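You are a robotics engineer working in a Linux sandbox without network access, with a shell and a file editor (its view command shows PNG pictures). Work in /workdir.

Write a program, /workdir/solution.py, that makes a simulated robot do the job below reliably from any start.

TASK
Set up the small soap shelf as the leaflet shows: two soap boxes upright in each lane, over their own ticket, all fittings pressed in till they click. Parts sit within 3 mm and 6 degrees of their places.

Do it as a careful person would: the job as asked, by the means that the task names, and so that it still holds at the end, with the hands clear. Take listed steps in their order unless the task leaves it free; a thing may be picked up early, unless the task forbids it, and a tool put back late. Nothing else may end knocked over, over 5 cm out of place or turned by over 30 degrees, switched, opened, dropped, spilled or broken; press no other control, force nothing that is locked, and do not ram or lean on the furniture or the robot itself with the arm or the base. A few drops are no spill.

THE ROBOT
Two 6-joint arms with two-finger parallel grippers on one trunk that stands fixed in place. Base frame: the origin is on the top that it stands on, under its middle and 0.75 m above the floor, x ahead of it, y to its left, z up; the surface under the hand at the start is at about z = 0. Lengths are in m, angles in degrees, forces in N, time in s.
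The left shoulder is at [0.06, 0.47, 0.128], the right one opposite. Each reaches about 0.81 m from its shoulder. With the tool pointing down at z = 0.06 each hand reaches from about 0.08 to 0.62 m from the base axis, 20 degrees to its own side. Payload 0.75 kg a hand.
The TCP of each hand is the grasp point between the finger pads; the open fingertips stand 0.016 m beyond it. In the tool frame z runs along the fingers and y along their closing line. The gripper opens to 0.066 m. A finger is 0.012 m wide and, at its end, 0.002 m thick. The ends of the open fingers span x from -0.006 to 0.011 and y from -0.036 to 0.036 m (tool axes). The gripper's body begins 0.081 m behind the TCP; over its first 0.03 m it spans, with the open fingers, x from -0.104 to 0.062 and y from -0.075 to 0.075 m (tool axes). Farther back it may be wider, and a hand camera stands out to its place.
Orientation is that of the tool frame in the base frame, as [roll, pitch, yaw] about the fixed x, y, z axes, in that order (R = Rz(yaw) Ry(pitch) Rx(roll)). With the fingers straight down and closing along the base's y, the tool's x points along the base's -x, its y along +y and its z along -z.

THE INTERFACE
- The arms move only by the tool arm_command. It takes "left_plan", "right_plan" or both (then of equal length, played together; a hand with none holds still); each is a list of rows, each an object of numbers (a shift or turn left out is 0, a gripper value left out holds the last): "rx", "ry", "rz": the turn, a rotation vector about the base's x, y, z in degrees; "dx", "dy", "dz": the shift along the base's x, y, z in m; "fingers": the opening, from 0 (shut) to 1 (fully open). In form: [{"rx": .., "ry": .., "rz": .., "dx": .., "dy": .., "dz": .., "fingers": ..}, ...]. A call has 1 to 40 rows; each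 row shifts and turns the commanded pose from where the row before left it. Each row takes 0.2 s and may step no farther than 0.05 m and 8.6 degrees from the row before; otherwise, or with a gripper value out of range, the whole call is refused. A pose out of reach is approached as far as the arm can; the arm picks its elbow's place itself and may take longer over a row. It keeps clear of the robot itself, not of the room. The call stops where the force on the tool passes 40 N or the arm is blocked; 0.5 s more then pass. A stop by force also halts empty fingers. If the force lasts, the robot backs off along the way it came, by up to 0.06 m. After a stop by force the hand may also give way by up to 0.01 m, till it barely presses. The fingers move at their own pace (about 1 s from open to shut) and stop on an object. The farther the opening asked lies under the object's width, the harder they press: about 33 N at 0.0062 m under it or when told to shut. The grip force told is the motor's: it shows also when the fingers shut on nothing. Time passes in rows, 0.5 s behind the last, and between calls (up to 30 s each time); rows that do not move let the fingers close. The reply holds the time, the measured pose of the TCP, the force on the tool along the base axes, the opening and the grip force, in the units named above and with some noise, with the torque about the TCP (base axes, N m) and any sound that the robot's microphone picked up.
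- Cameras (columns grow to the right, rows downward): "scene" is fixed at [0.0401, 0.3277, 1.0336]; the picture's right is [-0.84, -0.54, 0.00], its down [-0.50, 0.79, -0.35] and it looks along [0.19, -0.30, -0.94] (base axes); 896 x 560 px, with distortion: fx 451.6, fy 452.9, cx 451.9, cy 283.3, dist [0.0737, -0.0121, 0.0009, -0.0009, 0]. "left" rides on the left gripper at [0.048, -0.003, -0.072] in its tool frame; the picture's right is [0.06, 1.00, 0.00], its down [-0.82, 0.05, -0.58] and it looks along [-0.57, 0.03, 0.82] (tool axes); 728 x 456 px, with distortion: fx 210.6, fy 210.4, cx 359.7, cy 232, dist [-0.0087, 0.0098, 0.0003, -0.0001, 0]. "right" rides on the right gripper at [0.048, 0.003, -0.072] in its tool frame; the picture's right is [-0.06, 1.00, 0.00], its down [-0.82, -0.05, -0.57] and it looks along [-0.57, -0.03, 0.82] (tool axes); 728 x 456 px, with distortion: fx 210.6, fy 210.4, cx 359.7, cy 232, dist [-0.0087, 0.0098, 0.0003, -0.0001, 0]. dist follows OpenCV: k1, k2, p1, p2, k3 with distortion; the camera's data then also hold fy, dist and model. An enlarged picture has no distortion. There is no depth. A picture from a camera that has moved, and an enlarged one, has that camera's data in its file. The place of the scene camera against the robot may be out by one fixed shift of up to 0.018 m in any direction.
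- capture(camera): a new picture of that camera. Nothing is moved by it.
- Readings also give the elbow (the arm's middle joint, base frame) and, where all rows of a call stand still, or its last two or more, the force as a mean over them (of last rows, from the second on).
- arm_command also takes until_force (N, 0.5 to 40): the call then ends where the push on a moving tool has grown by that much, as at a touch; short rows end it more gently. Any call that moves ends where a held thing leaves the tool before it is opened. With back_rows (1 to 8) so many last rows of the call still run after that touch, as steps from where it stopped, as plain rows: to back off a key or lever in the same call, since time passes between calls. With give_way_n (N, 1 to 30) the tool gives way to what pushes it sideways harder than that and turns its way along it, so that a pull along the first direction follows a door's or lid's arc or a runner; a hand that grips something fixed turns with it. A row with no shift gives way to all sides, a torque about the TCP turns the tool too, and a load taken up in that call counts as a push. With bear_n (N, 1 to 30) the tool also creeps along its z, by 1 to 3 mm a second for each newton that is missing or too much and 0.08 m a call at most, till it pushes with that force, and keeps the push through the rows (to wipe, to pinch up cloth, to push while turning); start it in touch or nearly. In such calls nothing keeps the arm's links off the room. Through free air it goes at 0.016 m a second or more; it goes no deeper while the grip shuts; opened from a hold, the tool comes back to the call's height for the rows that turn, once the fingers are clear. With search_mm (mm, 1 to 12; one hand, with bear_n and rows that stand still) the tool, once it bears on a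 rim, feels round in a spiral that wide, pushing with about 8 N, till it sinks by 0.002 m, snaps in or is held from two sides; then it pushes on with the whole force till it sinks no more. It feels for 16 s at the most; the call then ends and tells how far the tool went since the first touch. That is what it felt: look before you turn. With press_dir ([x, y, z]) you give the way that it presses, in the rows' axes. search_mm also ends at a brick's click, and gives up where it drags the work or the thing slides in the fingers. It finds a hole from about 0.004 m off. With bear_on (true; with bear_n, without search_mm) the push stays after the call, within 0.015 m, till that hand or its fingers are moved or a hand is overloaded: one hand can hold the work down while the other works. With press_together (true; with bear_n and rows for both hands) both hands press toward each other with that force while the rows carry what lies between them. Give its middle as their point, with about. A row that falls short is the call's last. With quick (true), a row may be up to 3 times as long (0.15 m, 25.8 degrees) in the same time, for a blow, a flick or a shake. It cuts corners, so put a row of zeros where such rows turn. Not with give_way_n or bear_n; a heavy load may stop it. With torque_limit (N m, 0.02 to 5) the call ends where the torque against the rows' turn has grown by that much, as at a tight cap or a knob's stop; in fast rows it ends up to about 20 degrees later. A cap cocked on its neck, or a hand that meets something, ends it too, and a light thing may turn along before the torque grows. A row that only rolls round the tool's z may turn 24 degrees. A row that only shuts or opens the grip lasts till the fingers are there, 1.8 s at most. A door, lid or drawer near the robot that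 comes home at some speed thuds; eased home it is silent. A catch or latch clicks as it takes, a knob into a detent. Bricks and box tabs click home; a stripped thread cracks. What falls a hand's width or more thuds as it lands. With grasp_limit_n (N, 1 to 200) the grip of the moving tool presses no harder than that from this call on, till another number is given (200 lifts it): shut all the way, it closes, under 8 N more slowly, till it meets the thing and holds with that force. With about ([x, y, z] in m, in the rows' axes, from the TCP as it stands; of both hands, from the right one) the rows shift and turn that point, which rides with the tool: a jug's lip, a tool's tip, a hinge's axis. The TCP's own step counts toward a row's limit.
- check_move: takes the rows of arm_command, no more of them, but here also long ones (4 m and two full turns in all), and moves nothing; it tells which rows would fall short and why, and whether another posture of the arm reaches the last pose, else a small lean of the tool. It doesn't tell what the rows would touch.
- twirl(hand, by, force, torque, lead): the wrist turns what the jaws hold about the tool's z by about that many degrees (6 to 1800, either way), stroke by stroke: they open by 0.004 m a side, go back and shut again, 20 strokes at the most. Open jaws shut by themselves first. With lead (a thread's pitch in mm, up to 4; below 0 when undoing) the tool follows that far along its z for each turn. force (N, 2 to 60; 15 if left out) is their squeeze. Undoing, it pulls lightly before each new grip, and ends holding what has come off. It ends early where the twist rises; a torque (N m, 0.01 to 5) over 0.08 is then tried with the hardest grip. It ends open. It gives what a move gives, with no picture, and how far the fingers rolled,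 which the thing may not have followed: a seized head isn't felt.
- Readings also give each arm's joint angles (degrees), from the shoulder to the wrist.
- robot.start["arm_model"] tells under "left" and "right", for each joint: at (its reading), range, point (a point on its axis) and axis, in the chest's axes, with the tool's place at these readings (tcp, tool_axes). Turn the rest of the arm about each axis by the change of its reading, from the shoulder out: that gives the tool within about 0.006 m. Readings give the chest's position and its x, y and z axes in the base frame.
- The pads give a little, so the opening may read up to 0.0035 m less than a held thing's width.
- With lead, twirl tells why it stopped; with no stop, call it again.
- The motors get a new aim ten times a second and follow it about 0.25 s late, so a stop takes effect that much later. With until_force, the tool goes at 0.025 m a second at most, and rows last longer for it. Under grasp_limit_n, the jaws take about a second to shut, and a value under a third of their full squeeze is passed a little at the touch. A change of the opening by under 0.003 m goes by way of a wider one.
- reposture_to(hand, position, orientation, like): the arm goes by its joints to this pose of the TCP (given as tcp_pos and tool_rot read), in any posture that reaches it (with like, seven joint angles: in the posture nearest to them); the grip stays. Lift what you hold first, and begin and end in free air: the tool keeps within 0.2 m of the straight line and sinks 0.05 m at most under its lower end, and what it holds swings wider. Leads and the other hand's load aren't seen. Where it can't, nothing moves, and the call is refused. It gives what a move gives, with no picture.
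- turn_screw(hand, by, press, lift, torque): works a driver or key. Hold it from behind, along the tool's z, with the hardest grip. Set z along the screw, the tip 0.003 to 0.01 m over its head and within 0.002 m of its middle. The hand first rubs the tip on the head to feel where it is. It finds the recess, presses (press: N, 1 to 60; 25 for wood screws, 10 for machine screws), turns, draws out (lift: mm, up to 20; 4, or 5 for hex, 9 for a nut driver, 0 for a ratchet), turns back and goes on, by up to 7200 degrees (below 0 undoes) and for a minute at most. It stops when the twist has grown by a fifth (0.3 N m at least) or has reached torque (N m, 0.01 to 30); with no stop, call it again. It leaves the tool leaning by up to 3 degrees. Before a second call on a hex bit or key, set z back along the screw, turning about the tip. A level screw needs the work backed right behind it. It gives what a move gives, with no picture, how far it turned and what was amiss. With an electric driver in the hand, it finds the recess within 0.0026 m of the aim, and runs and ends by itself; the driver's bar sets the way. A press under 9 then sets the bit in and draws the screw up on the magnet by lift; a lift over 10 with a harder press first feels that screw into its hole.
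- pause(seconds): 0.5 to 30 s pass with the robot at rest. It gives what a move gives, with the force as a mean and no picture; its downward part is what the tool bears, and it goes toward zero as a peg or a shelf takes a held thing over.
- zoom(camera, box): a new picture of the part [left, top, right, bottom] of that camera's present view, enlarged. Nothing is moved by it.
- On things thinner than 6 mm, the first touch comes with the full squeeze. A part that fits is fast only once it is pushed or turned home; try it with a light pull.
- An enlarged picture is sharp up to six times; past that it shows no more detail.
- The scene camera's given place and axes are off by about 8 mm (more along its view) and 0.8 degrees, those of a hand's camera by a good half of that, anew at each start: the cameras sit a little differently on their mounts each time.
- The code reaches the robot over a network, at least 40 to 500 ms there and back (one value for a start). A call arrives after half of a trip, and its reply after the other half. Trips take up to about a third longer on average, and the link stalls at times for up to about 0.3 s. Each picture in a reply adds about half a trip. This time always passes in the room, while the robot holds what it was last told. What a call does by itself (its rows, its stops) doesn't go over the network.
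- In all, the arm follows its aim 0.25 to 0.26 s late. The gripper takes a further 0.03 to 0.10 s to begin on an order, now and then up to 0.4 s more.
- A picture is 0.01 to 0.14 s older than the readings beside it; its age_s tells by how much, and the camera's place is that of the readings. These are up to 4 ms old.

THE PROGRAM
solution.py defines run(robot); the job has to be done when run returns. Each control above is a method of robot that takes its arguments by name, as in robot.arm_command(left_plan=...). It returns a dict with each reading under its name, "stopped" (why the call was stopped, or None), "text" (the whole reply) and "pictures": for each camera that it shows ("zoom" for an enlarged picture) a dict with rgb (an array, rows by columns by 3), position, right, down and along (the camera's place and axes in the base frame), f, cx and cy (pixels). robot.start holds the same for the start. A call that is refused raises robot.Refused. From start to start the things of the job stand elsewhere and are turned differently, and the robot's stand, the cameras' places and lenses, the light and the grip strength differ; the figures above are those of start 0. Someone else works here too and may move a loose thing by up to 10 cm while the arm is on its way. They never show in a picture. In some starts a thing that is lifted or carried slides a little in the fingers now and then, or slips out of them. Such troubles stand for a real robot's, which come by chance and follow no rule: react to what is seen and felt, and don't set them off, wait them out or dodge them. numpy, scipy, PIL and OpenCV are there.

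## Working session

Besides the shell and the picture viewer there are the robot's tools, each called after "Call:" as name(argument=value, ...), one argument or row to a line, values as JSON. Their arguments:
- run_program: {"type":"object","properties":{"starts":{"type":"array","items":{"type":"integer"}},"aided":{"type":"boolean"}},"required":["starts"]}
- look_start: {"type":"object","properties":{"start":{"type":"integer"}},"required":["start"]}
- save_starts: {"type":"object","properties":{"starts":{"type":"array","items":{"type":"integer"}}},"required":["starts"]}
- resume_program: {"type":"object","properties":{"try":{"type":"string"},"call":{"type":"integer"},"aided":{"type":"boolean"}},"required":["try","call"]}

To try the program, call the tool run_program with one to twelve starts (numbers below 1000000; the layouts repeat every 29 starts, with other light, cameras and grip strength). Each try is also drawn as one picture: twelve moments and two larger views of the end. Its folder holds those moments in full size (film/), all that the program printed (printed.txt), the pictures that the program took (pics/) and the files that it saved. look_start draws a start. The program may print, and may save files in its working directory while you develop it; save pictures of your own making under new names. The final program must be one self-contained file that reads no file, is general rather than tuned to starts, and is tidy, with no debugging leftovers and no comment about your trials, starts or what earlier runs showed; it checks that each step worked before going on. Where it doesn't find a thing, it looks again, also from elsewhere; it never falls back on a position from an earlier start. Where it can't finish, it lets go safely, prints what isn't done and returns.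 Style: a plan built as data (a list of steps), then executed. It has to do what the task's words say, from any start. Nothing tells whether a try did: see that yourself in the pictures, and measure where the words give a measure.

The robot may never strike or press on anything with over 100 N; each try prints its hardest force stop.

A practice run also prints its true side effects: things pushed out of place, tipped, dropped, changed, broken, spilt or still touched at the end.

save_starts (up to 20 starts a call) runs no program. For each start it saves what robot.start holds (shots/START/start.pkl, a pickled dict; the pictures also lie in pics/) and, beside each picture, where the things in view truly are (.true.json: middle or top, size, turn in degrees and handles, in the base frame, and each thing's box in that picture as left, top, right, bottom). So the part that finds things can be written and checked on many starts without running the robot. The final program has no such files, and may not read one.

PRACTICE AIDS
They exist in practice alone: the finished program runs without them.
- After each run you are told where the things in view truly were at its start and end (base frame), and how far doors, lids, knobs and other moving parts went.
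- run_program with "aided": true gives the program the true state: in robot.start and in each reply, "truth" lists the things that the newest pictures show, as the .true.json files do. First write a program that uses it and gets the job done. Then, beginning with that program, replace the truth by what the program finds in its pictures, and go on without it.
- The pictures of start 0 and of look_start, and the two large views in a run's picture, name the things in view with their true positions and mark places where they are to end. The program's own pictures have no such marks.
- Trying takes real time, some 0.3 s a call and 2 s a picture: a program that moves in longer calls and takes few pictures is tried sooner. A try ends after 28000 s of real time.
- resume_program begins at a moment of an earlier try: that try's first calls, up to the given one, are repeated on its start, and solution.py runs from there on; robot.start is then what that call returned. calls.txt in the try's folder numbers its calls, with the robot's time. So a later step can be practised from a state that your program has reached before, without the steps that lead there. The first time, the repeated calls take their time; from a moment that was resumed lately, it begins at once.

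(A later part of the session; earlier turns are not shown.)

View /workdir/dev/m.png

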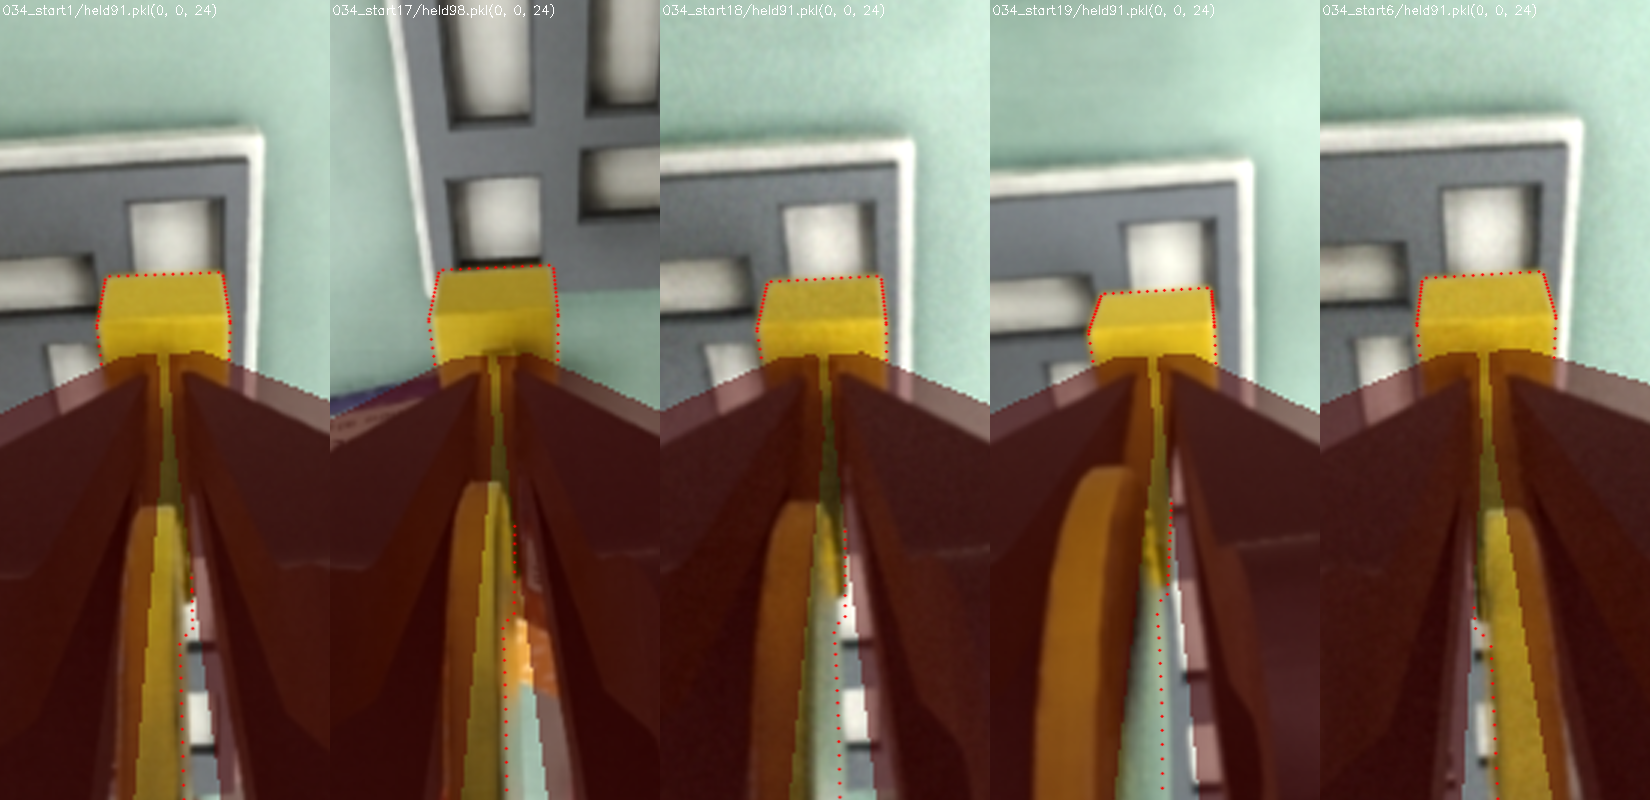

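```bash
cd /workdir; ls; wc -l src/*; cat solution.py; cat dev/whole.py; cat dev/build.py
```

```text
dev
final.py
pics
runs
shots
solution.py
src
start0
     7 src/0_head.txt
   225 src/a_geometry.py
   184 src/b_parts.py
   284 src/c_vision.py
   237 src/d_arm.py
    72 src/e_base.py
   202 src/f_find.py
   133 src/g_world.py
   378 src/h_plan.py
   429 src/i_job.py
  2151 total
import sys; sys.path.insert(0,'/workdir/dev')
from devtools import *
def run(robot):
    job=Job(Counted(robot)); DEV.job=job; job.survey(); DEV.dump(job)
    try: job.carry_out(PLAN[-1])
    except Trouble as t: print('giving up',t)
    print(len(job.done))
import sys; sys.path.insert(0,'/workdir/dev')
from devtools import *
def run(robot):
    init=Job.__init__
    def spy(s,r): init(s,r); DEV.job=s
    Job.__init__=spy
    core.run(Counted(robot)); print('cpu',round(time.process_time()))
import glob,re
head=open('/workdir/src/0_head.txt').read()
src=head+'\n\n'.join(open(f).read() for f in sorted(glob.glob('/workdir/src/[a-z]_*.py')))
src=''.join(l for l in src.splitlines(True) if not l.strip().startswith('DEV.'))
assert 'DEV' not in src
compile(src,'solution.py','exec'); open('/workdir/final.py','w').write(src)
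print(len(src.splitlines()),'lines; longest',max(map(len,src.splitlines())))
```

```bash
cd /workdir; cat src/0_head.txt src/a_geometry.py src/b_parts.py
```

```text
"""Sets up the small soap shelf as the leaflet shows.

PLAN lists the steps. The hand cameras find the base, which also calibrates the arms, and then the
parts. Each part is taken by whichever hand suits it, by way of a stop on the table where need be,
and is measured again in the fingers above its place. A fitting counts once it has clicked, a box
once it is seen to stand in its lane. After any trouble the hand gets clear, looks and tries again.
"""
import copy
import functools
import itertools
import math
import re
from dataclasses import dataclass

import cv2
import numpy as np
from scipy.ndimage import label
from scipy.optimize import least_squares
from scipy.spatial import ConvexHull, cKDTree
from scipy.spatial.transform import Rotation

MM = 1e-3
DEG = np.pi / 180


# ---------------------------------------------------------------- poses (4 x 4 matrices)

def pose(position=(0, 0, 0), rotation=None):
    out = np.eye(4)
    out[:3, 3] = position
    if rotation is not None:
        out[:3, :3] = rotation
    return out


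def rot_x(a):
    return np.array([[1, 0, 0], [0, np.cos(a), -np.sin(a)], [0, np.sin(a), np.cos(a)]])


def rot_y(a):
    return np.array([[np.cos(a), 0, np.sin(a)], [0, 1, 0], [-np.sin(a), 0, np.cos(a)]])


def rot_z(a):
    return np.array([[np.cos(a), -np.sin(a), 0], [np.sin(a), np.cos(a), 0], [0, 0, 1]])


def flat(x, y, yaw=0.0, z=0.0):
    return pose((x, y, z), rot_z(yaw))


def inverse(p):
    return pose(-p[:3, :3].T @ p[:3, 3], p[:3, :3].T)


def apply(p, points):
    return np.asarray(points) @ p[:3, :3].T + p[:3, 3]


def from_twist(t):
    """The pose that shifts by t[:3] and turns by the rotation vector t[3:]."""
    return pose(t[:3], cv2.Rodrigues(np.array(t[3:], float))[0])


def to_twist(p):
    return np.concatenate([p[:3, 3], rotation_vector(p[:3, :3])])


def rotation_vector(r):
    axis = np.array([r[2, 1] - r[1, 2], r[0, 2] - r[2, 0], r[1, 0] - r[0, 1]]) / 2
    sine, cosine = math.sqrt(axis @ axis), (r[0, 0] + r[1, 1] + r[2, 2] - 1) / 2
    if cosine < -0.9:
        return Rotation.from_matrix(r).as_rotvec()
    return axis * math.atan2(sine, cosine) / max(sine, 1e-15)


def turn_between(a, b):
    """The rotation vector, in the common frame, that turns pose a into pose b."""
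    return rotation_vector(b[:3, :3] @ a[:3, :3].T)


def between(a, b, share):
    return a @ from_twist(to_twist(inverse(a) @ b) * share)


def yaw_of(p):
    return np.arctan2(p[1, 0], p[0, 0])


def wrap(a):
    return (a + np.pi) % (2 * np.pi) - np.pi


def unit(v):
    return v / np.maximum(np.linalg.norm(v, axis=-1, keepdims=True), 1e-12)


def shifted(p, shift):
    return pose(p[:3, 3] + shift, p[:3, :3])


def raised(p, height):
    return shifted(p, (0, 0, height))


def apart(a, b):
    """Distance and angle between two poses."""
    t = to_twist(inverse(a) @ b)
    return np.linalg.norm(t[:3]), np.linalg.norm(t[3:])


# ---------------------------------------------------------------- solids

class Solid:
    """The convex hull of some corners (mm), with edges rounded by a radius (mm)."""

    def __init__(self, corners, rounding=0.0):
        self.corners = np.array(corners, float) * MM
        self.rounding = rounding * MM
        hull = ConvexHull(self.corners)
        _, first, face = np.unique(np.round(hull.equations * [1, 1, 1, 100], 4) + 0.0, axis=0,
                                   return_index=True, return_inverse=True)
        face = face.ravel()
        self.normals, self.offsets = hull.equations[first, :3], hull.equations[first, 3]
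        self.edges = []
        for i, others in enumerate(hull.neighbors):
            for k, j in enumerate(others):
                if j > i and face[i] != face[j]:
                    a, b = self.corners[np.delete(hull.simplices[i], k)]
                    self.edges.append((a, b, self.normals[face[i]], self.normals[face[j]]))

    def distance(self, points):
        """A lower bound of each point's distance from the solid; negative inside."""
        return (points @ self.normals.T + self.offsets).max(-1)

    def entry(self, origin, rays, grow=0.0):
        """How far along each ray (in lengths of it) the solid begins; inf for a miss."""
        rate = rays @ self.normals.T
        rate = np.where(np.abs(rate) < 1e-12, 1e-12, rate)
        at = -(self.normals @ origin + self.offsets - grow) / rate
        enter = np.where(rate < 0, at, -np.inf).max(1)
        leave = np.where(rate > 0, at, np.inf).min(1)
        return np.where((enter < leave) & (leave > 0), enter, np.inf)


def block(xs, ys, zs, rounding=0.0):
    return Solid(list(itertools.product(xs, ys, zs)), rounding)


def prism(profile, span, axis, rounding=0.0):
    """A profile in the two other axes, drawn along one axis."""
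    return Solid([np.insert(np.array(p, float), axis, s) for p in profile for s in span], rounding)


def arc(centre, radius, begin, end, count):
    a = np.linspace(begin, end, count) * DEG
    return [tuple(p) for p in np.c_[np.cos(a), np.sin(a)] * radius + centre]


def both(half):
    return -half, half


class Shape:
    """A rigid thing made of solids."""

    def __init__(self, solids, spacing=1.5 * MM):
        self.solids = solids
        self.corners = np.vstack([s.corners for s in solids])
        self.middle = (self.corners.min(0) + self.corners.max(0)) / 2
        self.half = self.corners.max(0) - self.middle
        self.radius = np.linalg.norm(self.corners - self.middle, axis=1).max()
        samples = []
        for solid in solids:
            for a, b, na, nb in solid.edges:
                count = int(np.linalg.norm(b - a) / spacing + 0.5)
                for k in range(count):
                    samples.append(np.r_[a + (b - a) * (k + 0.5) / count, unit(b - a), na, nb,
                                         solid.rounding])
        self.samples = np.array(samples)
        self.points = np.vstack([self.corners, self.samples[:, :3]])

    def distance(self, points):
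        return np.min([s.distance(points) for s in self.solids], axis=0)

    def nearest(self, points, far):
        """The distance of the nearest of some points, up to far."""
        near = points[(np.abs(points - self.middle) < self.half + far).all(1)]
        return min(self.distance(near).min(), far) if len(near) else far

    def entry(self, origin, rays, grow=0.0):
        return np.min([s.entry(origin, rays, grow) for s in self.solids], axis=0)

    def rests(self):
        """The poses in which it can lie on the table, the upright one first."""
        low, high = self.corners.min(0), self.corners.max(0)
        cells = np.stack(np.meshgrid(*(np.arange(a + MM / 2, b, MM) for a, b in zip(low, high))), -1)
        cells = cells.reshape(-1, 3)
        centre = cells[self.distance(cells) < 0].mean(0)
        hull, found = Solid(self.corners / MM), []
        for down, offset in sorted(zip(hull.normals, hull.offsets), key=lambda face: face[0][2]):
            height = -offset - down @ centre
            across = unit(np.cross(down, np.eye(3)[np.abs(down).argmin()]))
            axes = np.array([across, np.cross(across, down), -down])
            foot = centre + down * height + np.array(arc((0, 0), 0.2 * height, 0, 315, 8)) @ axes[:2]
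            if hull.distance(foot).max() < 0.05 * MM:
                found.append(pose(-axes @ (centre + down * height), axes) if found else np.eye(4))
        return found

    def outline(self, eye):
        """Points on the silhouette seen from eye, and the outward direction at each."""
        sight = eye - self.samples[:, :3]
        rim = (self.samples[:, 6:9] * sight).sum(1) * (self.samples[:, 9:12] * sight).sum(1) < 0
        point, along, na, nb, rounding = np.split(self.samples[rim], (3, 6, 9, 12), axis=1)
        out = unit(np.cross(along, sight[rim]))
        out *= np.sign((out * (na + nb)).sum(1))[:, None]
        point = point + rounding * (out - (na + nb) / (1 + (na * nb).sum(1))[:, None])
        shown = self.entry(eye, point - eye) > 1 - 2.5 * MM / np.linalg.norm(point - eye, axis=1)
        keep = shown & np.isinf(self.entry(eye, point + out * 0.9 * MM - eye))
        return point[keep], out[keep]


def gap(first, second, far=0.03):
    """About how far apart two placed shapes are, up to far; negative where they overlap."""
    least = far
    for (shape, placed), (other, where) in ((first, second), (second, first)):
        relative = inverse(where) @ placed
        if np.linalg.norm(apply(relative, shape.middle) - other.middle) > shape.radius + other.radius + far:
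            break
        least = min(least, other.nearest(apply(relative, shape.points), far))
    return least
# ---------------------------------------------------------------- the kit (mm)
# Each part has its origin under its middle and its front toward -y; so has the base.

@dataclass(frozen=True)
class Grip:
    axis: int               # of the part, along which the fingers close
    tips: tuple             # where the middle between the fingertips goes
    width: float            # of the part there
    opening: float          # of the fingers on the way in
    cost: float = 0.0
    along: tuple = (0, 0, -1)       # how the fingers point, give or take a tilt

    @property
    def least(self):
        """The opening under which shut fingers are empty."""
        return self.width - min(4, 0.8 * self.width)


@dataclass(frozen=True, eq=False)
class Kind:
    name: str
    colour: str
    count: int
    shape: Shape
    grips: list
    two_faced: bool         # whether it is the same after half a turn

    def traces(self, eye):
        return [(*self.shape.outline(eye), self.colour)]

    @property
    def height(self):
        return self.shape.corners[:, 2].max() / MM

    def rests(self):
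        """The ways in which it can lie that look different."""
        found = []
        for rest in self.shape.rests:
            up = rest[2, :3]
            twins = [up * (-1, -1, 1)] * self.two_faced + [-up] * (len(self.shape.corners) == 8)
            if not any(np.allclose(twin, other[2, :3], atol=0.01) for twin in twins for other in found):
                found.append(rest)
        return found


@dataclass(eq=False)
class Thing:
    kind: Kind
    pose: np.ndarray
    fitted: bool = False    # whether it is in its place on the shelf

    @property
    def body(self):
        return self.kind.shape, self.pose

    @property
    def middle(self):
        return apply(self.pose, self.kind.shape.middle)

    @property
    def upright(self):
        return self.pose[2, 2] > 0.99


ROUND = 0.6
LANES = {"lavender": -84, "olive": 0, "orange": 84}
DIVIDER = Kind(
    "divider", "white", 4,
    Shape([block(both(7), both(58), (0, 7), ROUND),
           prism([(-58, 6), (58, 6)] + arc((48, 36), 10, 0, 90, 4) + arc((-48, 36), 10, 90, 180, 4),
                 both(1.5), 0, ROUND)]),
    [Grip(0, (0, y, 18), 3, 22, abs(y) / 30) for y in (0, -15, 15, -30, 30)], True)
FENCE = Kind(
    "front fence", "blue", 3,
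    Shape([block(both(26), both(7), (0, 7), ROUND), block(both(34), both(1.5), (7, 27), ROUND)]),
    [Grip(1, (x, 0, 11), 3, 22, abs(x) / 15) for x in (0, -12, 12)], True)
STOP = Kind(
    "back stop", "red", 3,
    Shape([block(both(22), both(14), (0, 7), ROUND), block(both(22), (-14, -11), (6, 56), ROUND),
           prism([(-12, 6), (14, 6), (14, 40), (-12, 53)], both(2), 0, ROUND)]),
    [Grip(0, (0, 7.5, 29), 4, 20), Grip(0, (0, 9, 37), 4, 20, 0.5), Grip(1, (0, 0, 26), 28, 46, 1.5),
     Grip(1, (-14, -12.5, 40), 3, 22, 1.5), Grip(1, (14, -12.5, 40), 3, 22, 1.5)], False)
FLAG = Kind(
    "flag", "yellow", 1,
    Shape([block(both(10), both(10), (0, 18), ROUND), block(both(3.9), both(3), (17, 64), ROUND),
           prism(arc((0, 82.5), 21.6, 0, 340, 18), both(1.5), 1)]),
    [Grip(1, (0, 0, 24), 6, 22), Grip(1, (0, 0, 36), 6, 24, 2.5), Grip(1, (0, 0, 50), 6, 24, 4),
     Grip(0, (0, 0, 10), 20, 38, 3)], True)
BOXES = {colour: Kind(
    colour + " box", colour, 2, Shape([block(both(37.8), both(14.8), (0, 51.9), ROUND)]),
    [*(Grip(1, (x, 0, z), 30, 46, abs(x) / 12 + (z - 30) / 20) for x in (0, -12, 12) for z in (30, 38)),
     *(Grip(1, (x, 0, 40), 30, 38, 4 + abs(x) / 14) for x in (0, -28, 28)),
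     Grip(1, (0, 0, 22), 30, 46, 0, (0, 0, 1)),
     *(Grip(2, (0, 0, 26), 52, 66, 0, (0, y, 0)) for y in (-1, 1))], True) for colour in LANES}
TICKETS = {colour: Kind(
    colour + " ticket", colour, 1,
    Shape([prism([(-8, 0), (8, 0), (8, 31), (3, 31), (-8, 9)], both(27), 0, ROUND)]),
    [Grip(0, (0, 1, 12), 54, 66), *(Grip(1, (x, 0, 5), 16, 32, 2) for x in (0, -15, 15))], False) for colour in LANES}
KINDS = [*BOXES.values(), DIVIDER, FLAG, STOP, FENCE, *TICKETS.values()]

FLOOR, SEAT, DECK, CHAMFER = 13, 14, 21, 2.5
PLATE = Shape([block(both(152), both(82), (FLOOR, DECK))], spacing=4 * MM)
BASE = Shape([block(both(156), both(86), (0, FLOOR)), *PLATE.solids], spacing=4 * MM)


# ---------------------------------------------------------------- the plan, as the leaflet shows it

@dataclass(frozen=True, eq=False)
class Step:
    kind: Kind
    place: tuple            # of the part in the base's frame
    slot: tuple             # width and length of the slot that it clicks into, if any
    way: list               # poses that lead it there, in the frame of that place
    release: float = None   # by how much the fingers open, if not as wide as they came

    @property
    def seat(self):
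        return pose(np.array(self.place) * MM)

    def opening(self, grip):
        return grip.width + self.release if self.release else grip.opening

    def __str__(self):
        return f"the {self.kind.name} at {self.place[0]}, {self.place[1]} mm on the base"


def way(*stops):
    return [pose(np.array((0, back, up)) * MM) for back, up in stops]


# There is no room for a finger between two boxes: the rear one goes in leaning back on its heel.
ON_HEEL = pose((0, 15 * MM, 0), rot_x(-12 * DEG)) @ pose((0, -15 * MM, 0))
FROM_ABOVE = way((0, 52), (-0.4, 20), (-0.4, 11), (-0.4, 0))
FROM_BEHIND = way((9, 66), (8, 22), (-0.5, 11), (0, 0))
INTO_LANE = way((5, 60), (5, 44), (5, 30), (4.5, 15), (0.4, 8), (0, 0))
LEANING = [ON_HEEL @ stop for stop in way((0, 62), (0, 46), (0, 28), (0, 10), (0, 0))]

PLAN = [
    *(Step(DIVIDER, (u, 14, SEAT), (15, 117), FROM_ABOVE) for u in (-126, -42, 42, 126)),
    *(Step(FENCE, (u, -36, SEAT), (53, 15), FROM_ABOVE) for u in LANES.values()),
    *(Step(BOXES[colour], (u, -18.6, DECK), None, INTO_LANE, 8) for colour, u in LANES.items()),
    *(Step(BOXES[colour], (u, 13.5, DECK), None, LEANING, 4) for colour, u in LANES.items()),
    *(Step(STOP, (u, 44.4, SEAT), (45, 29), FROM_BEHIND, 10) for u in LANES.values()),
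    *(Step(TICKETS[colour], (u, -64.7, SEAT), (55, 16.2), FROM_ABOVE) for colour, u in LANES.items()),
    Step(FLAG, (134, -65, SEAT), (21, 21), FROM_ABOVE, 10),
]
SLOTS = [step.place[:2] + step.slot for step in PLAN if step.slot]


# ---------------------------------------------------------------- how the base looks

def slot_outline(slot, eye):
    """The border of what an eye sees of a slot's light floor."""
    middle, half, eye = np.array(slot[:2]), np.array(slot[2:]) / 2, eye / MM
    sides = {}
    for axis, sign in itertools.product((0, 1), (-1, 1)):
        edges = [(middle[axis] + sign * (half[axis] + more), z)
                 for more, z in ((0, FLOOR), (0, DECK - CHAMFER), (CHAMFER, DECK))]
        shade = [eye[axis] + (at - eye[axis]) * (eye[2] - FLOOR) / (eye[2] - z) for at, z in edges]
        inner = int(np.argmin(np.array(shade) * sign))
        sides[axis, sign] = (*edges[inner], shade[inner])
    spans = [(sides[axis, -1][2], sides[axis, 1][2]) for axis in (0, 1)]
    if min(high - low for low, high in spans) < 4:
        return np.zeros((0, 3)), np.zeros((0, 3))
    points, outs = [], []
    for (axis, sign), (at, z, _) in sides.items():
        low, high = spans[1 - axis]
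        run = np.linspace(low + 2, high - 2, int((high - low) / 3.5) + 1)
        point = np.full((len(run), 3), float(z))
        point[:, axis] = at
        point[:, 1 - axis] = eye[1 - axis] + (run - eye[1 - axis]) * (eye[2] - z) / (eye[2] - FLOOR)
        out = unit(np.cross(np.eye(3)[1 - axis], eye - point))
        points.append(point * MM)
        outs.append(out * np.sign(out[:, axis:axis + 1] * sign))
    return np.vstack(points), np.vstack(outs)


def base_traces(slots):
    """The outlines of the base's dark plate and of these empty slots."""
    def traces(eye):
        point, out = PLATE.outline(eye)
        return [(point, -out, "bright")] + [(*slot_outline(slot, eye), "bright") for slot in slots]
    return traces
```

```bash
cd /workdir; cat src/c_vision.py src/d_arm.py
```

```text
# ---------------------------------------------------------------- pictures

NEAREST = 55 * MM           # what is nearer to a camera is no use for measuring
TABLE = (-0.15, -0.09)
HUES = {"blue": (137, 28, 0.08), "lavender": (65, 28, 0.15), "red": (-2, 20, 0.2),
        "orange": (-51, 14, 0.2), "yellow": (-78, 5, 0.28), "olive": (-100, 10, 0.18)}


class View:
    """A picture without distortion, with the pose of the camera that took it."""

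    def __init__(self, picture, balance=(1, 1, 1)):
        rgb = np.ascontiguousarray(picture["rgb"])
        self.focal = np.array([picture["f"], picture.get("fy", picture["f"])], float)
        self.centre = np.array([picture["cx"], picture["cy"]], float) - 0.5
        if "dist" in picture:
            lens = np.c_[np.diag(np.r_[self.focal, 1])[:, :2], np.r_[self.centre, 1]]
            rgb = cv2.undistort(rgb, lens, np.array(picture["dist"], float))
        self.raw, self.balance = rgb, np.float32(balance)
        self.size = np.array(rgb.shape[1::-1])
        axes = np.array([picture[k] for k in ("right", "down", "along")], float).T
        self.pose = pose(picture["position"], Rotation.from_matrix(axes).as_matrix())
        self.blind = self.empty

    @property
    def empty(self):
        return ~self.raw.any(2)

    @property
    @functools.lru_cache(8)
    def rgb(self):
        return cv2.GaussianBlur(self.raw.astype(np.float32), (0, 0), 0.6) * self.balance

    def pixels(self, points):
        """Where points given in the camera's frame show."""
        return points[..., :2] / np.maximum(points[..., 2:], 0.005) * self.focal + self.centre

    def project(self, points):
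        return self.pixels(apply(inverse(self.pose), points))

    def rays(self, pixels):
        xy = (np.asarray(pixels, float) - self.centre) / self.focal
        return np.concatenate([xy, np.ones(xy.shape[:-1] + (1,))], -1) @ self.pose[:3, :3].T

    def ground(self, pixels, height=0.0):
        """The points at some height that show at these pixels."""
        rays = self.rays(pixels)
        return self.pose[:3, 3] + rays * (height - self.pose[2, 3]) / np.minimum(rays[..., 2:], -0.02)

    def sees(self, pixels):
        inside = ((pixels > 2) & (pixels < self.size - 3)).all(-1)
        return inside & ~pick_pixels(self.blind, pixels)

    def paint(self, bodies, corner=(0, 0), size=None, scale=1.0):
        """The silhouette of some placed shapes, as a mask of the picture or of a window in it."""
        mask = np.zeros((self.size if size is None else size)[::-1], np.uint8)
        for shape, placed in bodies:
            to_camera = inverse(self.pose) @ placed
            for solid in shape.solids:
                corners = ahead(apply(to_camera, solid.corners))
                if len(corners):
                    spots = (self.pixels(corners) + 0.5 - corner) * scale - 0.5
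                    cv2.fillConvexPoly(mask, cv2.convexHull(np.int32(spots * 16)), 1, shift=4)
        return mask

    @functools.lru_cache(16)
    def map(self, colour):
        return likeness(self.rgb, colour)

    @functools.lru_cache(200)
    def packed_mask(self, colour):
        return np.packbits(coloured(self.rgb, colour))

    def mask(self, colour):
        return np.unpackbits(self.packed_mask(colour), count=self.blind.size).reshape(self.blind.shape) > self.blind


def ahead(corners, near=0.01):
    """The corners of a convex solid, cut off just in front of the camera."""
    front, back = corners[corners[:, 2] > near], corners[corners[:, 2] <= near]
    if not len(back):
        return front
    share = (front[:, None, 2:] - near) / (front[:, None, 2:] - back[:, 2:])
    return np.vstack([front, (front[:, None] + (back - front[:, None]) * share).reshape(-1, 3)])


def pick_pixels(image, pixels):
    at = np.clip(np.rint(pixels), 0, np.array(image.shape[1::-1]) - 1).astype(int)
    return image[at[..., 1], at[..., 0]]


def sample(image, pixels):
    return cv2.remap(image, pixels.astype(np.float32), None, cv2.INTER_LINEAR,
                     borderMode=cv2.BORDER_REPLICATE)


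def chroma(rgb):
    """Red and blue against green, which shade leaves alone."""
    level = np.log(rgb + np.float32(4))
    return level[..., 0] - level[..., 1], level[..., 2] - level[..., 1]


def white_balance(rgb):
    """Gains that give the table, which fills much of the picture, its own colour."""
    red, blue = chroma(rgb.astype(np.float32))
    table = (rgb[..., 1] > 50) & (abs(red + 0.22) < 0.16) & (abs(blue + 0.12) < 0.16)
    if table.mean() < 0.03:
        return np.ones(3)
    return np.exp([TABLE[0] - np.median(red[table]), 0, TABLE[1] - np.median(blue[table])])


def likeness(rgb, colour):
    """A map that is higher on things of this colour than on what lies round them."""
    level = np.log(rgb.sum(2) + 15)
    if colour == "bright":
        return level * 1.2
    red, blue = chroma(rgb)
    if colour == "white":
        return level * 1.2 + np.clip(red + 0.5 * blue, -0.3, 0) * 4
    hue, half, least = HUES[colour]
    turned = (red + 0.07 + 1j * (blue + 0.05)) * np.complex64(np.exp(-1j * hue * DEG))
    strong = np.clip(turned.real / least - 1, 0, 1)
    aside = np.abs(turned.imag) - turned.real * np.float32(np.tan(half * DEG))
    return strong * np.clip(1 - aside / 0.05, 0, 1) * np.clip((rgb.max(2) - 18) / 15, 0, 1)


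def coloured(rgb, colour):
    """The pixels that have this colour."""
    if colour in HUES:
        return likeness(rgb, colour) > 0.4
    red, blue = chroma(rgb)
    if colour == "table":
        return (red < -0.075) & (red > -0.33) & (abs(blue - 0.6 * red) < 0.075)
    return (abs(red) < 0.07) & (abs(blue + 0.07) < 0.075) & (rgb[..., 1] > 75)


def grown(mask, pixels):
    return cv2.dilate(np.uint8(mask), np.ones((2 * pixels + 1,) * 2, np.uint8)) > 0


# ---------------------------------------------------------------- fitting shapes to edges

@dataclass
class Fit:
    pose: np.ndarray          # of the thing, in the frame of the view's pose
    support: float            # share of its visible outline that was found
    count: int                # outline points found
    weight: np.ndarray        # information about a twist in the thing's own frame


def outline_in(view, traces, placed, hiders):
    """The visible outline: points and outward directions in the thing's frame, and their colours.

    Other things hide it where they stand in front, or behind it in its own colour."""
    eye = apply(inverse(placed), view.pose[:3, 3])
    found = [(point, out, np.full(len(point), colour)) for point, out, colour in traces(eye)]
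    point, out, colour = (np.concatenate(column) for column in zip(*found))
    world = apply(placed, point)
    keep = view.sees(view.project(world)) & (np.linalg.norm(point - eye, axis=1) > NEAREST)
    for other in hiders:
        back = inverse(other.pose)
        origin = apply(back, view.pose[:3, 3])
        rays = apply(back, world[keep]) - origin
        begins = other.kind.shape.entry(origin, rays, 0.7 * MM)
        keep[keep] = np.where(colour[keep] == other.kind.colour, np.isinf(begins),
                              begins > 1 - 1.5 * MM / np.linalg.norm(rays, axis=1))
    return point[keep], out[keep], colour[keep]


def image_normals(view, to_camera, point, out):
    """Pixels of outline points, the edge's unit normal there and pixels per metre along it."""
    at = apply(to_camera, point)
    plane = unit(np.cross(at, np.cross(out @ to_camera[:3, :3].T, at)))
    normal = unit(plane[:, :2] / view.focal)
    return view.pixels(at), normal, view.focal[0] / np.maximum(at[:, 2], 0.01)


def find_edges(view, pixels, normal, colours, reach):
    """How far along each normal the colour falls off, and whether it clearly does."""
    steps = np.arange(-reach - 2.5, reach + 2.6, 0.5)
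    line = pixels[:, None] + normal[:, None] * steps[:, None]
    side = normal[:, None, ::-1] * [1, -1]
    fall = np.zeros((len(pixels), len(steps) - 4))
    for colour in set(colours):
        rows = colours == colour
        values = sum(sample(view.map(colour), line[rows] + k * side[rows]) for k in (-1, 0, 1)) / 3
        fall[rows] = values[:, :-4] - values[:, 4:]
    rgb = sum(sample(view.rgb, line + k * side) for k in (-1, 0, 1))
    contrast = np.linalg.norm(rgb[:, :-4] - rgb[:, 4:], axis=2)
    steps = steps[2:-2]
    peak = (fall >= np.roll(fall, 1, 1)) & (fall >= np.roll(fall, -1, 1)) & (np.abs(steps) <= reach)
    merit = peak * np.minimum(fall, 0.5) * (1 - 0.6 * (steps / (reach + 1.5)) ** 2)
    merit *= view.sees(line[:, 2:-2])
    best = merit.argmax(1)
    rows = np.arange(len(best))
    clear = merit[rows, best] > 0.07
    near = np.abs(np.arange(len(steps)) - best[:, None]) <= 2
    best = np.clip((contrast * near * (fall > 0)).argmax(1), 1, len(steps) - 2)
    left, mid, right = (contrast[rows, best + k] for k in (-1, 0, 1))
    nudge = np.clip(0.5 * (left - right) / np.minimum(left - 2 * mid + right, -1e-6), -0.5, 0.5)
    return steps[best] + 0.5 * nudge, clear


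def pixel_rates(view, to_camera, point, normal):
    """How far each point moves along its normal (pixels) for a twist in the thing's frame."""
    at = apply(to_camera, point)
    scaled = normal * view.focal / at[:, 2:]
    rate = np.c_[scaled, -(scaled * at[:, :2]).sum(1) / at[:, 2]] @ to_camera[:3, :3]
    return np.c_[rate, np.cross(point, rate)]


def spread(shift, turn, frame=None, about=(0, 0, 0)):
    """Information for these deviations along and about the axes of frame, turning about a point."""
    sigma = np.r_[np.broadcast_to(shift, 3), np.broadcast_to(turn, 3)]
    axes = np.eye(3) if frame is None else frame
    change = np.kron(np.eye(2), axes)
    change[:3, 3:] = axes @ np.cross(np.eye(3), about).T
    return change.T @ np.diag(sigma ** -2.0) @ change


def edges_in(view, traces, placed, hiders, reach, swell):
    """Outline points, the edges that a picture has near them, and what is known of those."""
    point, out, colours = outline_in(view, traces, placed, hiders)
    if len(point) >= 12:
        pixels, normal, scale = image_normals(view, inverse(view.pose) @ placed, point, out)
        reach = float(np.ceil(np.clip(reach * MM * np.median(scale), 2, 40)))
        offset, clear = find_edges(view, pixels + normal * swell, normal, colours, reach)
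        return view, point, pixels + normal * (offset[:, None] + swell), normal, clear, reach, scale


def fit_edges(views, traces, start, prior, hiders=(), reaches=(3, 2, 1.2, 0.8)):
    """Refine a pose so that the outline meets the pictures' edges; reaches are in mm.

    Blur and shade make a thing look a little larger or smaller all round, which is fitted too."""
    placed, swell = start, 0.0
    prior = np.pad(prior, (0, 1)) + np.diag([0] * 6 + [0.5 ** -2])
    for far in reaches:
        found = [edges for view in views if (edges := edges_in(view, traces, placed, hiders, far, swell))]
        if not found:
            return Fit(start, 0.0, 0, np.zeros((6, 6)))
        for width in (1.5, 1.0, 0.7, 0.6):
            weight, pull, met = 0, prior @ np.r_[to_twist(inverse(placed) @ start), -swell], []
            for view, point, edge, normal, clear, reach, scale in found:
                to_camera = inverse(view.pose) @ placed
                error = ((edge - view.pixels(apply(to_camera, point))) * normal).sum(1) - swell
                trust = clear * np.maximum(1 - (error / (width * reach + 0.3)) ** 2, 0) ** 2 / (1 + 0.5 * reach) ** 2
                rates = np.c_[pixel_rates(view, to_camera, point, normal), np.ones(len(point))]
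                weight, pull = weight + (rates.T * trust) @ rates, pull + (rates.T * trust) @ error
                met += list(clear & (np.abs(error) < np.maximum(1.0, 0.4 * MM * scale)))
            change = np.linalg.solve(weight + prior, pull)
            placed, swell = placed @ from_twist(change[:6]), swell + change[6]
    return Fit(placed, np.mean(met), sum(met), weight[:6, :6])


def slide_to_edges(views, traces, start, hiders=(), reach=20 * MM, turn=6 * DEG, step=1.5 * MM):
    """The level shift and turn of a pose that best lays its outline on the pictures' edges."""
    probes = []
    for view in views:
        point, out, colours = outline_in(view, traces, start, hiders)
        every = len(point) * len(views) // 300 + 1
        for colour in set(colours[::every]):
            own = np.flatnonzero(colours[::every] == colour) * every
            _, normal, scale = image_normals(view, inverse(view.pose) @ start, point[own], out[own])
            probes.append((view, view.map(colour), apply(start, point[own]),
                           normal * np.maximum(1.5, 0.7 * step * scale)[:, None]))
    if not probes:
        return start
    points = np.vstack([probe[2] for probe in probes])
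    pivot = points.mean(0)
    arm = np.linalg.norm(points - pivot, axis=1).max()
    steps = np.arange(-round(reach / step), round(reach / step) + 1) * step
    grid = np.array([(x, y, 0) for x in steps for y in steps if np.hypot(x, y) <= reach * 1.01])
    best = (-np.inf, start)
    for angle in np.linspace(-turn, turn, 2 * int(np.ceil(turn * arm / step / 1.5)) + 1):
        turned = pose(pivot, rot_z(angle)) @ pose(-pivot)
        score, shifts = np.zeros(len(grid)), grid @ rot_z(yaw_of(start) + angle).T
        for view, levels, world, across in probes:
            at = view.project(apply(turned, world)[None] + shifts[:, None])
            fall = sample(levels, at - across) - sample(levels, at + across)
            score += (np.clip(fall, -0.6, 0.6) * view.sees(at)).sum(1)
        k = score.argmax()
        if score[k] > best[0]:
            best = (score[k], pose(shifts[k]) @ turned @ start)
    return best[1]
# ---------------------------------------------------------------- an arm

class Trouble(Exception):
    """Something did not go as it should; the step is tried again."""


class NoWay(Trouble):
    """A move cannot be made, and was not begun."""


SHOULDER = np.array([0.06, 0.47, 0.128])
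UPPER_ARM, FOREARM, HAND = np.array([0.05955, 0, 0.3]), 0.3, 0.1997
TOOL_AXES = rot_y(np.pi / 2)
LOWEST = np.array([-25, -45, 26, -100, 15, -168]) * DEG
HIGHEST = np.array([140, 66, 165, 100, 120, 168]) * DEG
STIFFNESS = np.array([43, 265, 227, 10, 37, 10])                  # N m per radian
FULL_OPENING, FINGERTIP = 66, 16                                  # mm
TIPS = np.array([3.75, 0, FINGERTIP]) * MM                        # their middle, in the tool's frame
CAMERA = np.array([47.6, 0, -72.3]) * MM
PARKED = np.array([12, -8, 84, 0, 104, 0]) * DEG
BODY = [block(both(26), both(76), (-116, -81)), block((26, 64), both(12), (-98, -70)),
        block((-104, -26), both(32), (-150, -81)), block(both(38), both(38), (-235, -116))]


def finger(opening, side, grow=0.0):
    sections = ((FINGERTIP + grow, -1.5, 9, 0, 2), (-34, -18.5, 20, 4, 23), (-56, -27, 24, 6, 29),
                (-81, -22, 18, 8, 29))
    return Solid([(x, side * (opening / 2 + y), z) for z, back, front, inner, outer in sections
                  for x in (back - grow, front + grow) for y in (inner - grow, outer + grow)])


@functools.lru_cache(None)
def fingers(opening, grow=0.0):
    return Shape([finger(opening, side, grow) for side in (-1, 1)], spacing=4 * MM)


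@functools.lru_cache(None)
def gripper(opening):
    return Shape(fingers(opening).solids + BODY, spacing=5 * MM)


def pointing_down(yaw, tilt=0.0, lean=0.0):
    """Tool axes with the camera facing yaw, and the fingers tilted that way and leant aside."""
    return rot_z(yaw) @ rot_y(-tilt) @ rot_x(lean) @ np.diag([-1.0, 1, -1])


def dead_band(q):
    """The motor aims at which weight and friction leave an arm at rest: their middle and half range."""
    lever = UPPER_ARM[2] * math.sin(q[1] + 0.2) + FOREARM * math.sin(q[1] + q[2])
    return (q - np.array([0, 3.8 * lever, 0, 0, 0, 0]) * DEG,
            np.array([0.15, 0.23 + 1.8 * lever, 0.42, 0.1, 0.18, 0.13]) * DEG)


class Arm:
    """Joint angles here are true ones: the readings plus the offsets that calibration finds."""

    def __init__(self, robot, side):
        self.robot, self.side = robot, side
        self.sign = 1 if side == "right" else -1
        self.shoulder = SHOULDER * [1, -self.sign, 1]
        self.given_mount = flat(0, 0, 0.06 * self.sign) @ pose(CAMERA, rot_z(np.pi / 2) @ rot_x(-35.1 * DEG))
        self.mount, self.offsets = self.given_mount, np.zeros(6)
        self.gains = np.ones(3)
        self.clicks = []            # what it has heard: "snap" as a fitting takes, "pop" as one lets go
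        self.looked = []            # the postures in which it has taken a look round
        self.note(robot.start)
        self.aim = dead_band(self.read)[0]

    # kinematics

    def elbow(self, q):
        """The elbow's axis, and the corner where the upper arm bends towards it."""
        turn = rot_z(self.sign * q[0]) @ rot_y(q[1])
        return self.shoulder + turn @ UPPER_ARM, self.shoulder + turn[:, 2] * UPPER_ARM[2]

    def forward(self, q):
        turn = rot_z(self.sign * q[0]) @ rot_y(q[1])
        elbow = self.shoulder + turn @ UPPER_ARM
        turn = turn @ rot_y(q[2] - np.pi / 2)
        wrist = elbow + turn[:, 0] * FOREARM
        turn = turn @ rot_x(self.sign * q[3]) @ rot_y(q[4]) @ rot_x(self.sign * q[5])
        return pose(wrist + turn[:, 0] * HAND, turn @ TOOL_AXES)

    def backward(self, tool):
        axes = tool[:3, :3] @ TOOL_AXES.T
        x, y, z = tool[:3, 3] - axes[:, 0] * HAND - self.shoulder
        upper, bend = math.hypot(*UPPER_ARM[::2]), math.atan2(*UPPER_ARM[::2])
        far = min(max(math.sqrt(x * x + y * y + z * z), 0.02), upper + FOREARM - 1e-9)
        shoulder = (math.atan2(math.hypot(x, y), z) - bend
                    - math.acos((upper ** 2 + far ** 2 - FOREARM ** 2) / (2 * upper * far)))
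        elbow = bend + math.acos((far ** 2 - upper ** 2 - FOREARM ** 2) / (2 * upper * FOREARM))
        waist = math.atan2(y, x)
        m = (rot_z(waist) @ rot_y(shoulder + elbow - np.pi / 2)).T @ axes
        return np.array([self.sign * waist, shoulder, elbow, self.sign * math.atan2(m[1, 0], -m[2, 0]),
                         math.acos(min(m[0, 0], 1)), self.sign * math.atan2(m[0, 1], m[0, 2])])

    def spare(self, q):
        """How far a posture is from the nearest joint limit; below zero beyond it."""
        read = q - self.offsets
        return min((read - LOWEST).min(), (HIGHEST - read).min())

    def posture(self, tool):
        q = self.backward(tool)
        if self.spare(q) < -5 * DEG:
            raise Trouble(f"out of the {self.side} arm's reach")
        return q

    def jacobian(self, q):
        here = self.forward(q)
        moved = [self.forward(q + step) for step in np.eye(6) * 1e-5]
        return np.array([np.r_[m[:3, 3] - here[:3, 3], turn_between(here, m)] for m in moved]).T / 1e-5

    def sparing(self, q, shoulder):
        """A posture with the shoulder left at an angle, if a slight tilt of the fingers makes up for it."""
        axis = rot_z(self.sign * q[0])[:, 1]
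        rates = np.linalg.solve(self.jacobian(q), np.r_[np.cross(self.forward(q)[:3, 2] * 0.02, axis), axis])
        return q + rates * (shoulder - q[1]) / rates[1] if abs(shoulder - q[1]) < abs(rates[1]) * DEG else q

    # readings

    def note(self, reply):
        self.reply = reply
        turn = Rotation.from_euler("xyz", reply[self.side + "_tool_rot"], degrees=True)
        self.read = self.backward(pose(reply[self.side + "_tcp_pos"], turn.as_matrix()))
        self.force = np.array(reply[self.side + "_force"])
        self.opening = reply[self.side + "_gripper_width"] / MM
        self.clicks += re.findall("snap|pop", reply.get("text", "").partition("heard:")[2])

    @property
    def clicked(self):
        return self.clicks[-1:] == ["snap"]

    @property
    def joints(self):
        return self.read + self.offsets

    @property
    def tool(self):
        return self.forward(self.joints)

    def look(self):
        view = View(self.robot.capture(camera=self.side)["pictures"][self.side], self.gains)
        view.read = self.read = self.backward(view.pose @ inverse(self.given_mount))
        view.arm, view.opening = self, self.opening
        self.locate(view)
        return view

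    def locate(self, view):
        """Give a picture its true pose, and blind it where the fingers are."""
        view.tool = self.forward(view.read + self.offsets)
        view.pose = view.tool @ self.mount
        grow = 5.0 if self.mount is self.given_mount else 1.5
        view.blind = view.empty | (view.paint([(fingers(round(view.opening), grow), view.tool)]) > 0)

    # moves

    def rows(self, aims, pace):
        rows, last = [], self.forward(self.aim)
        for begin, end in zip([self.aim] + aims, aims):
            for count in itertools.count(max(1, int(np.abs(end - begin).max() / (12 * DEG)))):
                poses = [last] + [self.forward(begin + (end - begin) * (k + 1) / count)
                                  for k in range(count)]
                steps = np.array([np.r_[b[:3, 3] - a[:3, 3], turn_between(a, b) / DEG]
                                  for a, b in zip(poses, poses[1:])])
                if (np.linalg.norm(steps[:, :3], axis=1).max() <= pace
                        and np.linalg.norm(steps[:, 3:], axis=1).max() <= 8.4):
                    break
            rows += [dict(zip(("dx", "dy", "dz", "rx", "ry", "rz"), map(float, s))) for s in steps]
            last = poses[-1]
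        return rows

    def command(self, rows):
        for first in range(0, len(rows), 40):
            self.note(self.robot.arm_command(**{self.side + "_plan": rows[first:first + 40]}))
            if self.reply["stopped"]:
                self.aim = self.read
                raise Trouble(self.reply["stopped"].partition(";")[0])

    def go(self, path, opening=None, pace=0.04, touching=False):
        """Move through some postures, aiming each joint as far beyond them as its friction needs."""
        at, aims = self.read, []
        middle, half = dead_band(at)
        slack = np.clip((self.aim - middle) / half, -1, 1)
        for q in path:
            shoulder = at[1] + self.offsets[1]
            if (q[1] - shoulder) * slack[1] < 0:
                q = self.sparing(q, shoulder)
            step = q - self.offsets - at
            moves = np.abs(step) > 0.08 * DEG
            at, slack = at + step * moves, np.where(moves, np.sign(step), slack)
            middle, half = dead_band(at)
            aims.append(middle + half * slack)
        rows = self.rows(aims, pace) + [{"dz": 0.0}] * (3 if pace > 0.03 else 1)
        if opening is not None:
            rows[0]["fingers"] = opening / FULL_OPENING
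        self.command(rows)
        self.aim = aims[-1] if touching else aims[-1] + 0.6 * (self.read - at)

    def leaning(self, force):
        """The change of aim that adds a force on what the hand touches."""
        return np.dot(force, self.jacobian(self.joints)[:3]) / STIFFNESS

    def push(self, force):
        """Aim deeper against something, so that the force on it grows straight down."""
        aim = self.aim + self.leaning((0, 0, -force))
        self.command(self.rows([aim], 0.004))
        self.aim = aim

    def wiggle(self, force):
        """Lean to all sides in turn, which works a part down a chamfer that it is stuck on."""
        aims = [self.aim + self.leaning((x, y, 0)) for x, y in arc((0, 0), force, 0, 315, 8)]
        self.command(self.rows(aims + [self.aim], 0.015))

    def relax(self, force=0.0):
        """Stop pushing, but for a little force straight down, without moving."""
        middle, half = dead_band(self.read)
        aim = np.clip(self.aim, middle - half, middle + half) + self.leaning((0, 0, -force))
        self.command(self.rows([aim], 0.01))
        self.aim = aim

    def release(self, opening):
        """Open the fingers just as the last of the push fades."""
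        aim = dead_band(self.read)[0]
        self.command(self.rows([aim], 0.04) + [{"fingers": opening / FULL_OPENING}])
        self.aim = aim

    def line(self, *goals, start=None):
        """The postures along straight lines through some tool poses."""
        path, last = [], self.tool if start is None else start
        for goal in goals:
            count = int(apart(last, goal)[0] / 0.02) + 1
            path += [self.posture(between(last, goal, (k + 1) / count)) for k in range(count)]
            last = goal
        return path

    def set_fingers(self, opening):
        self.command([{"fingers": opening / FULL_OPENING}])
```

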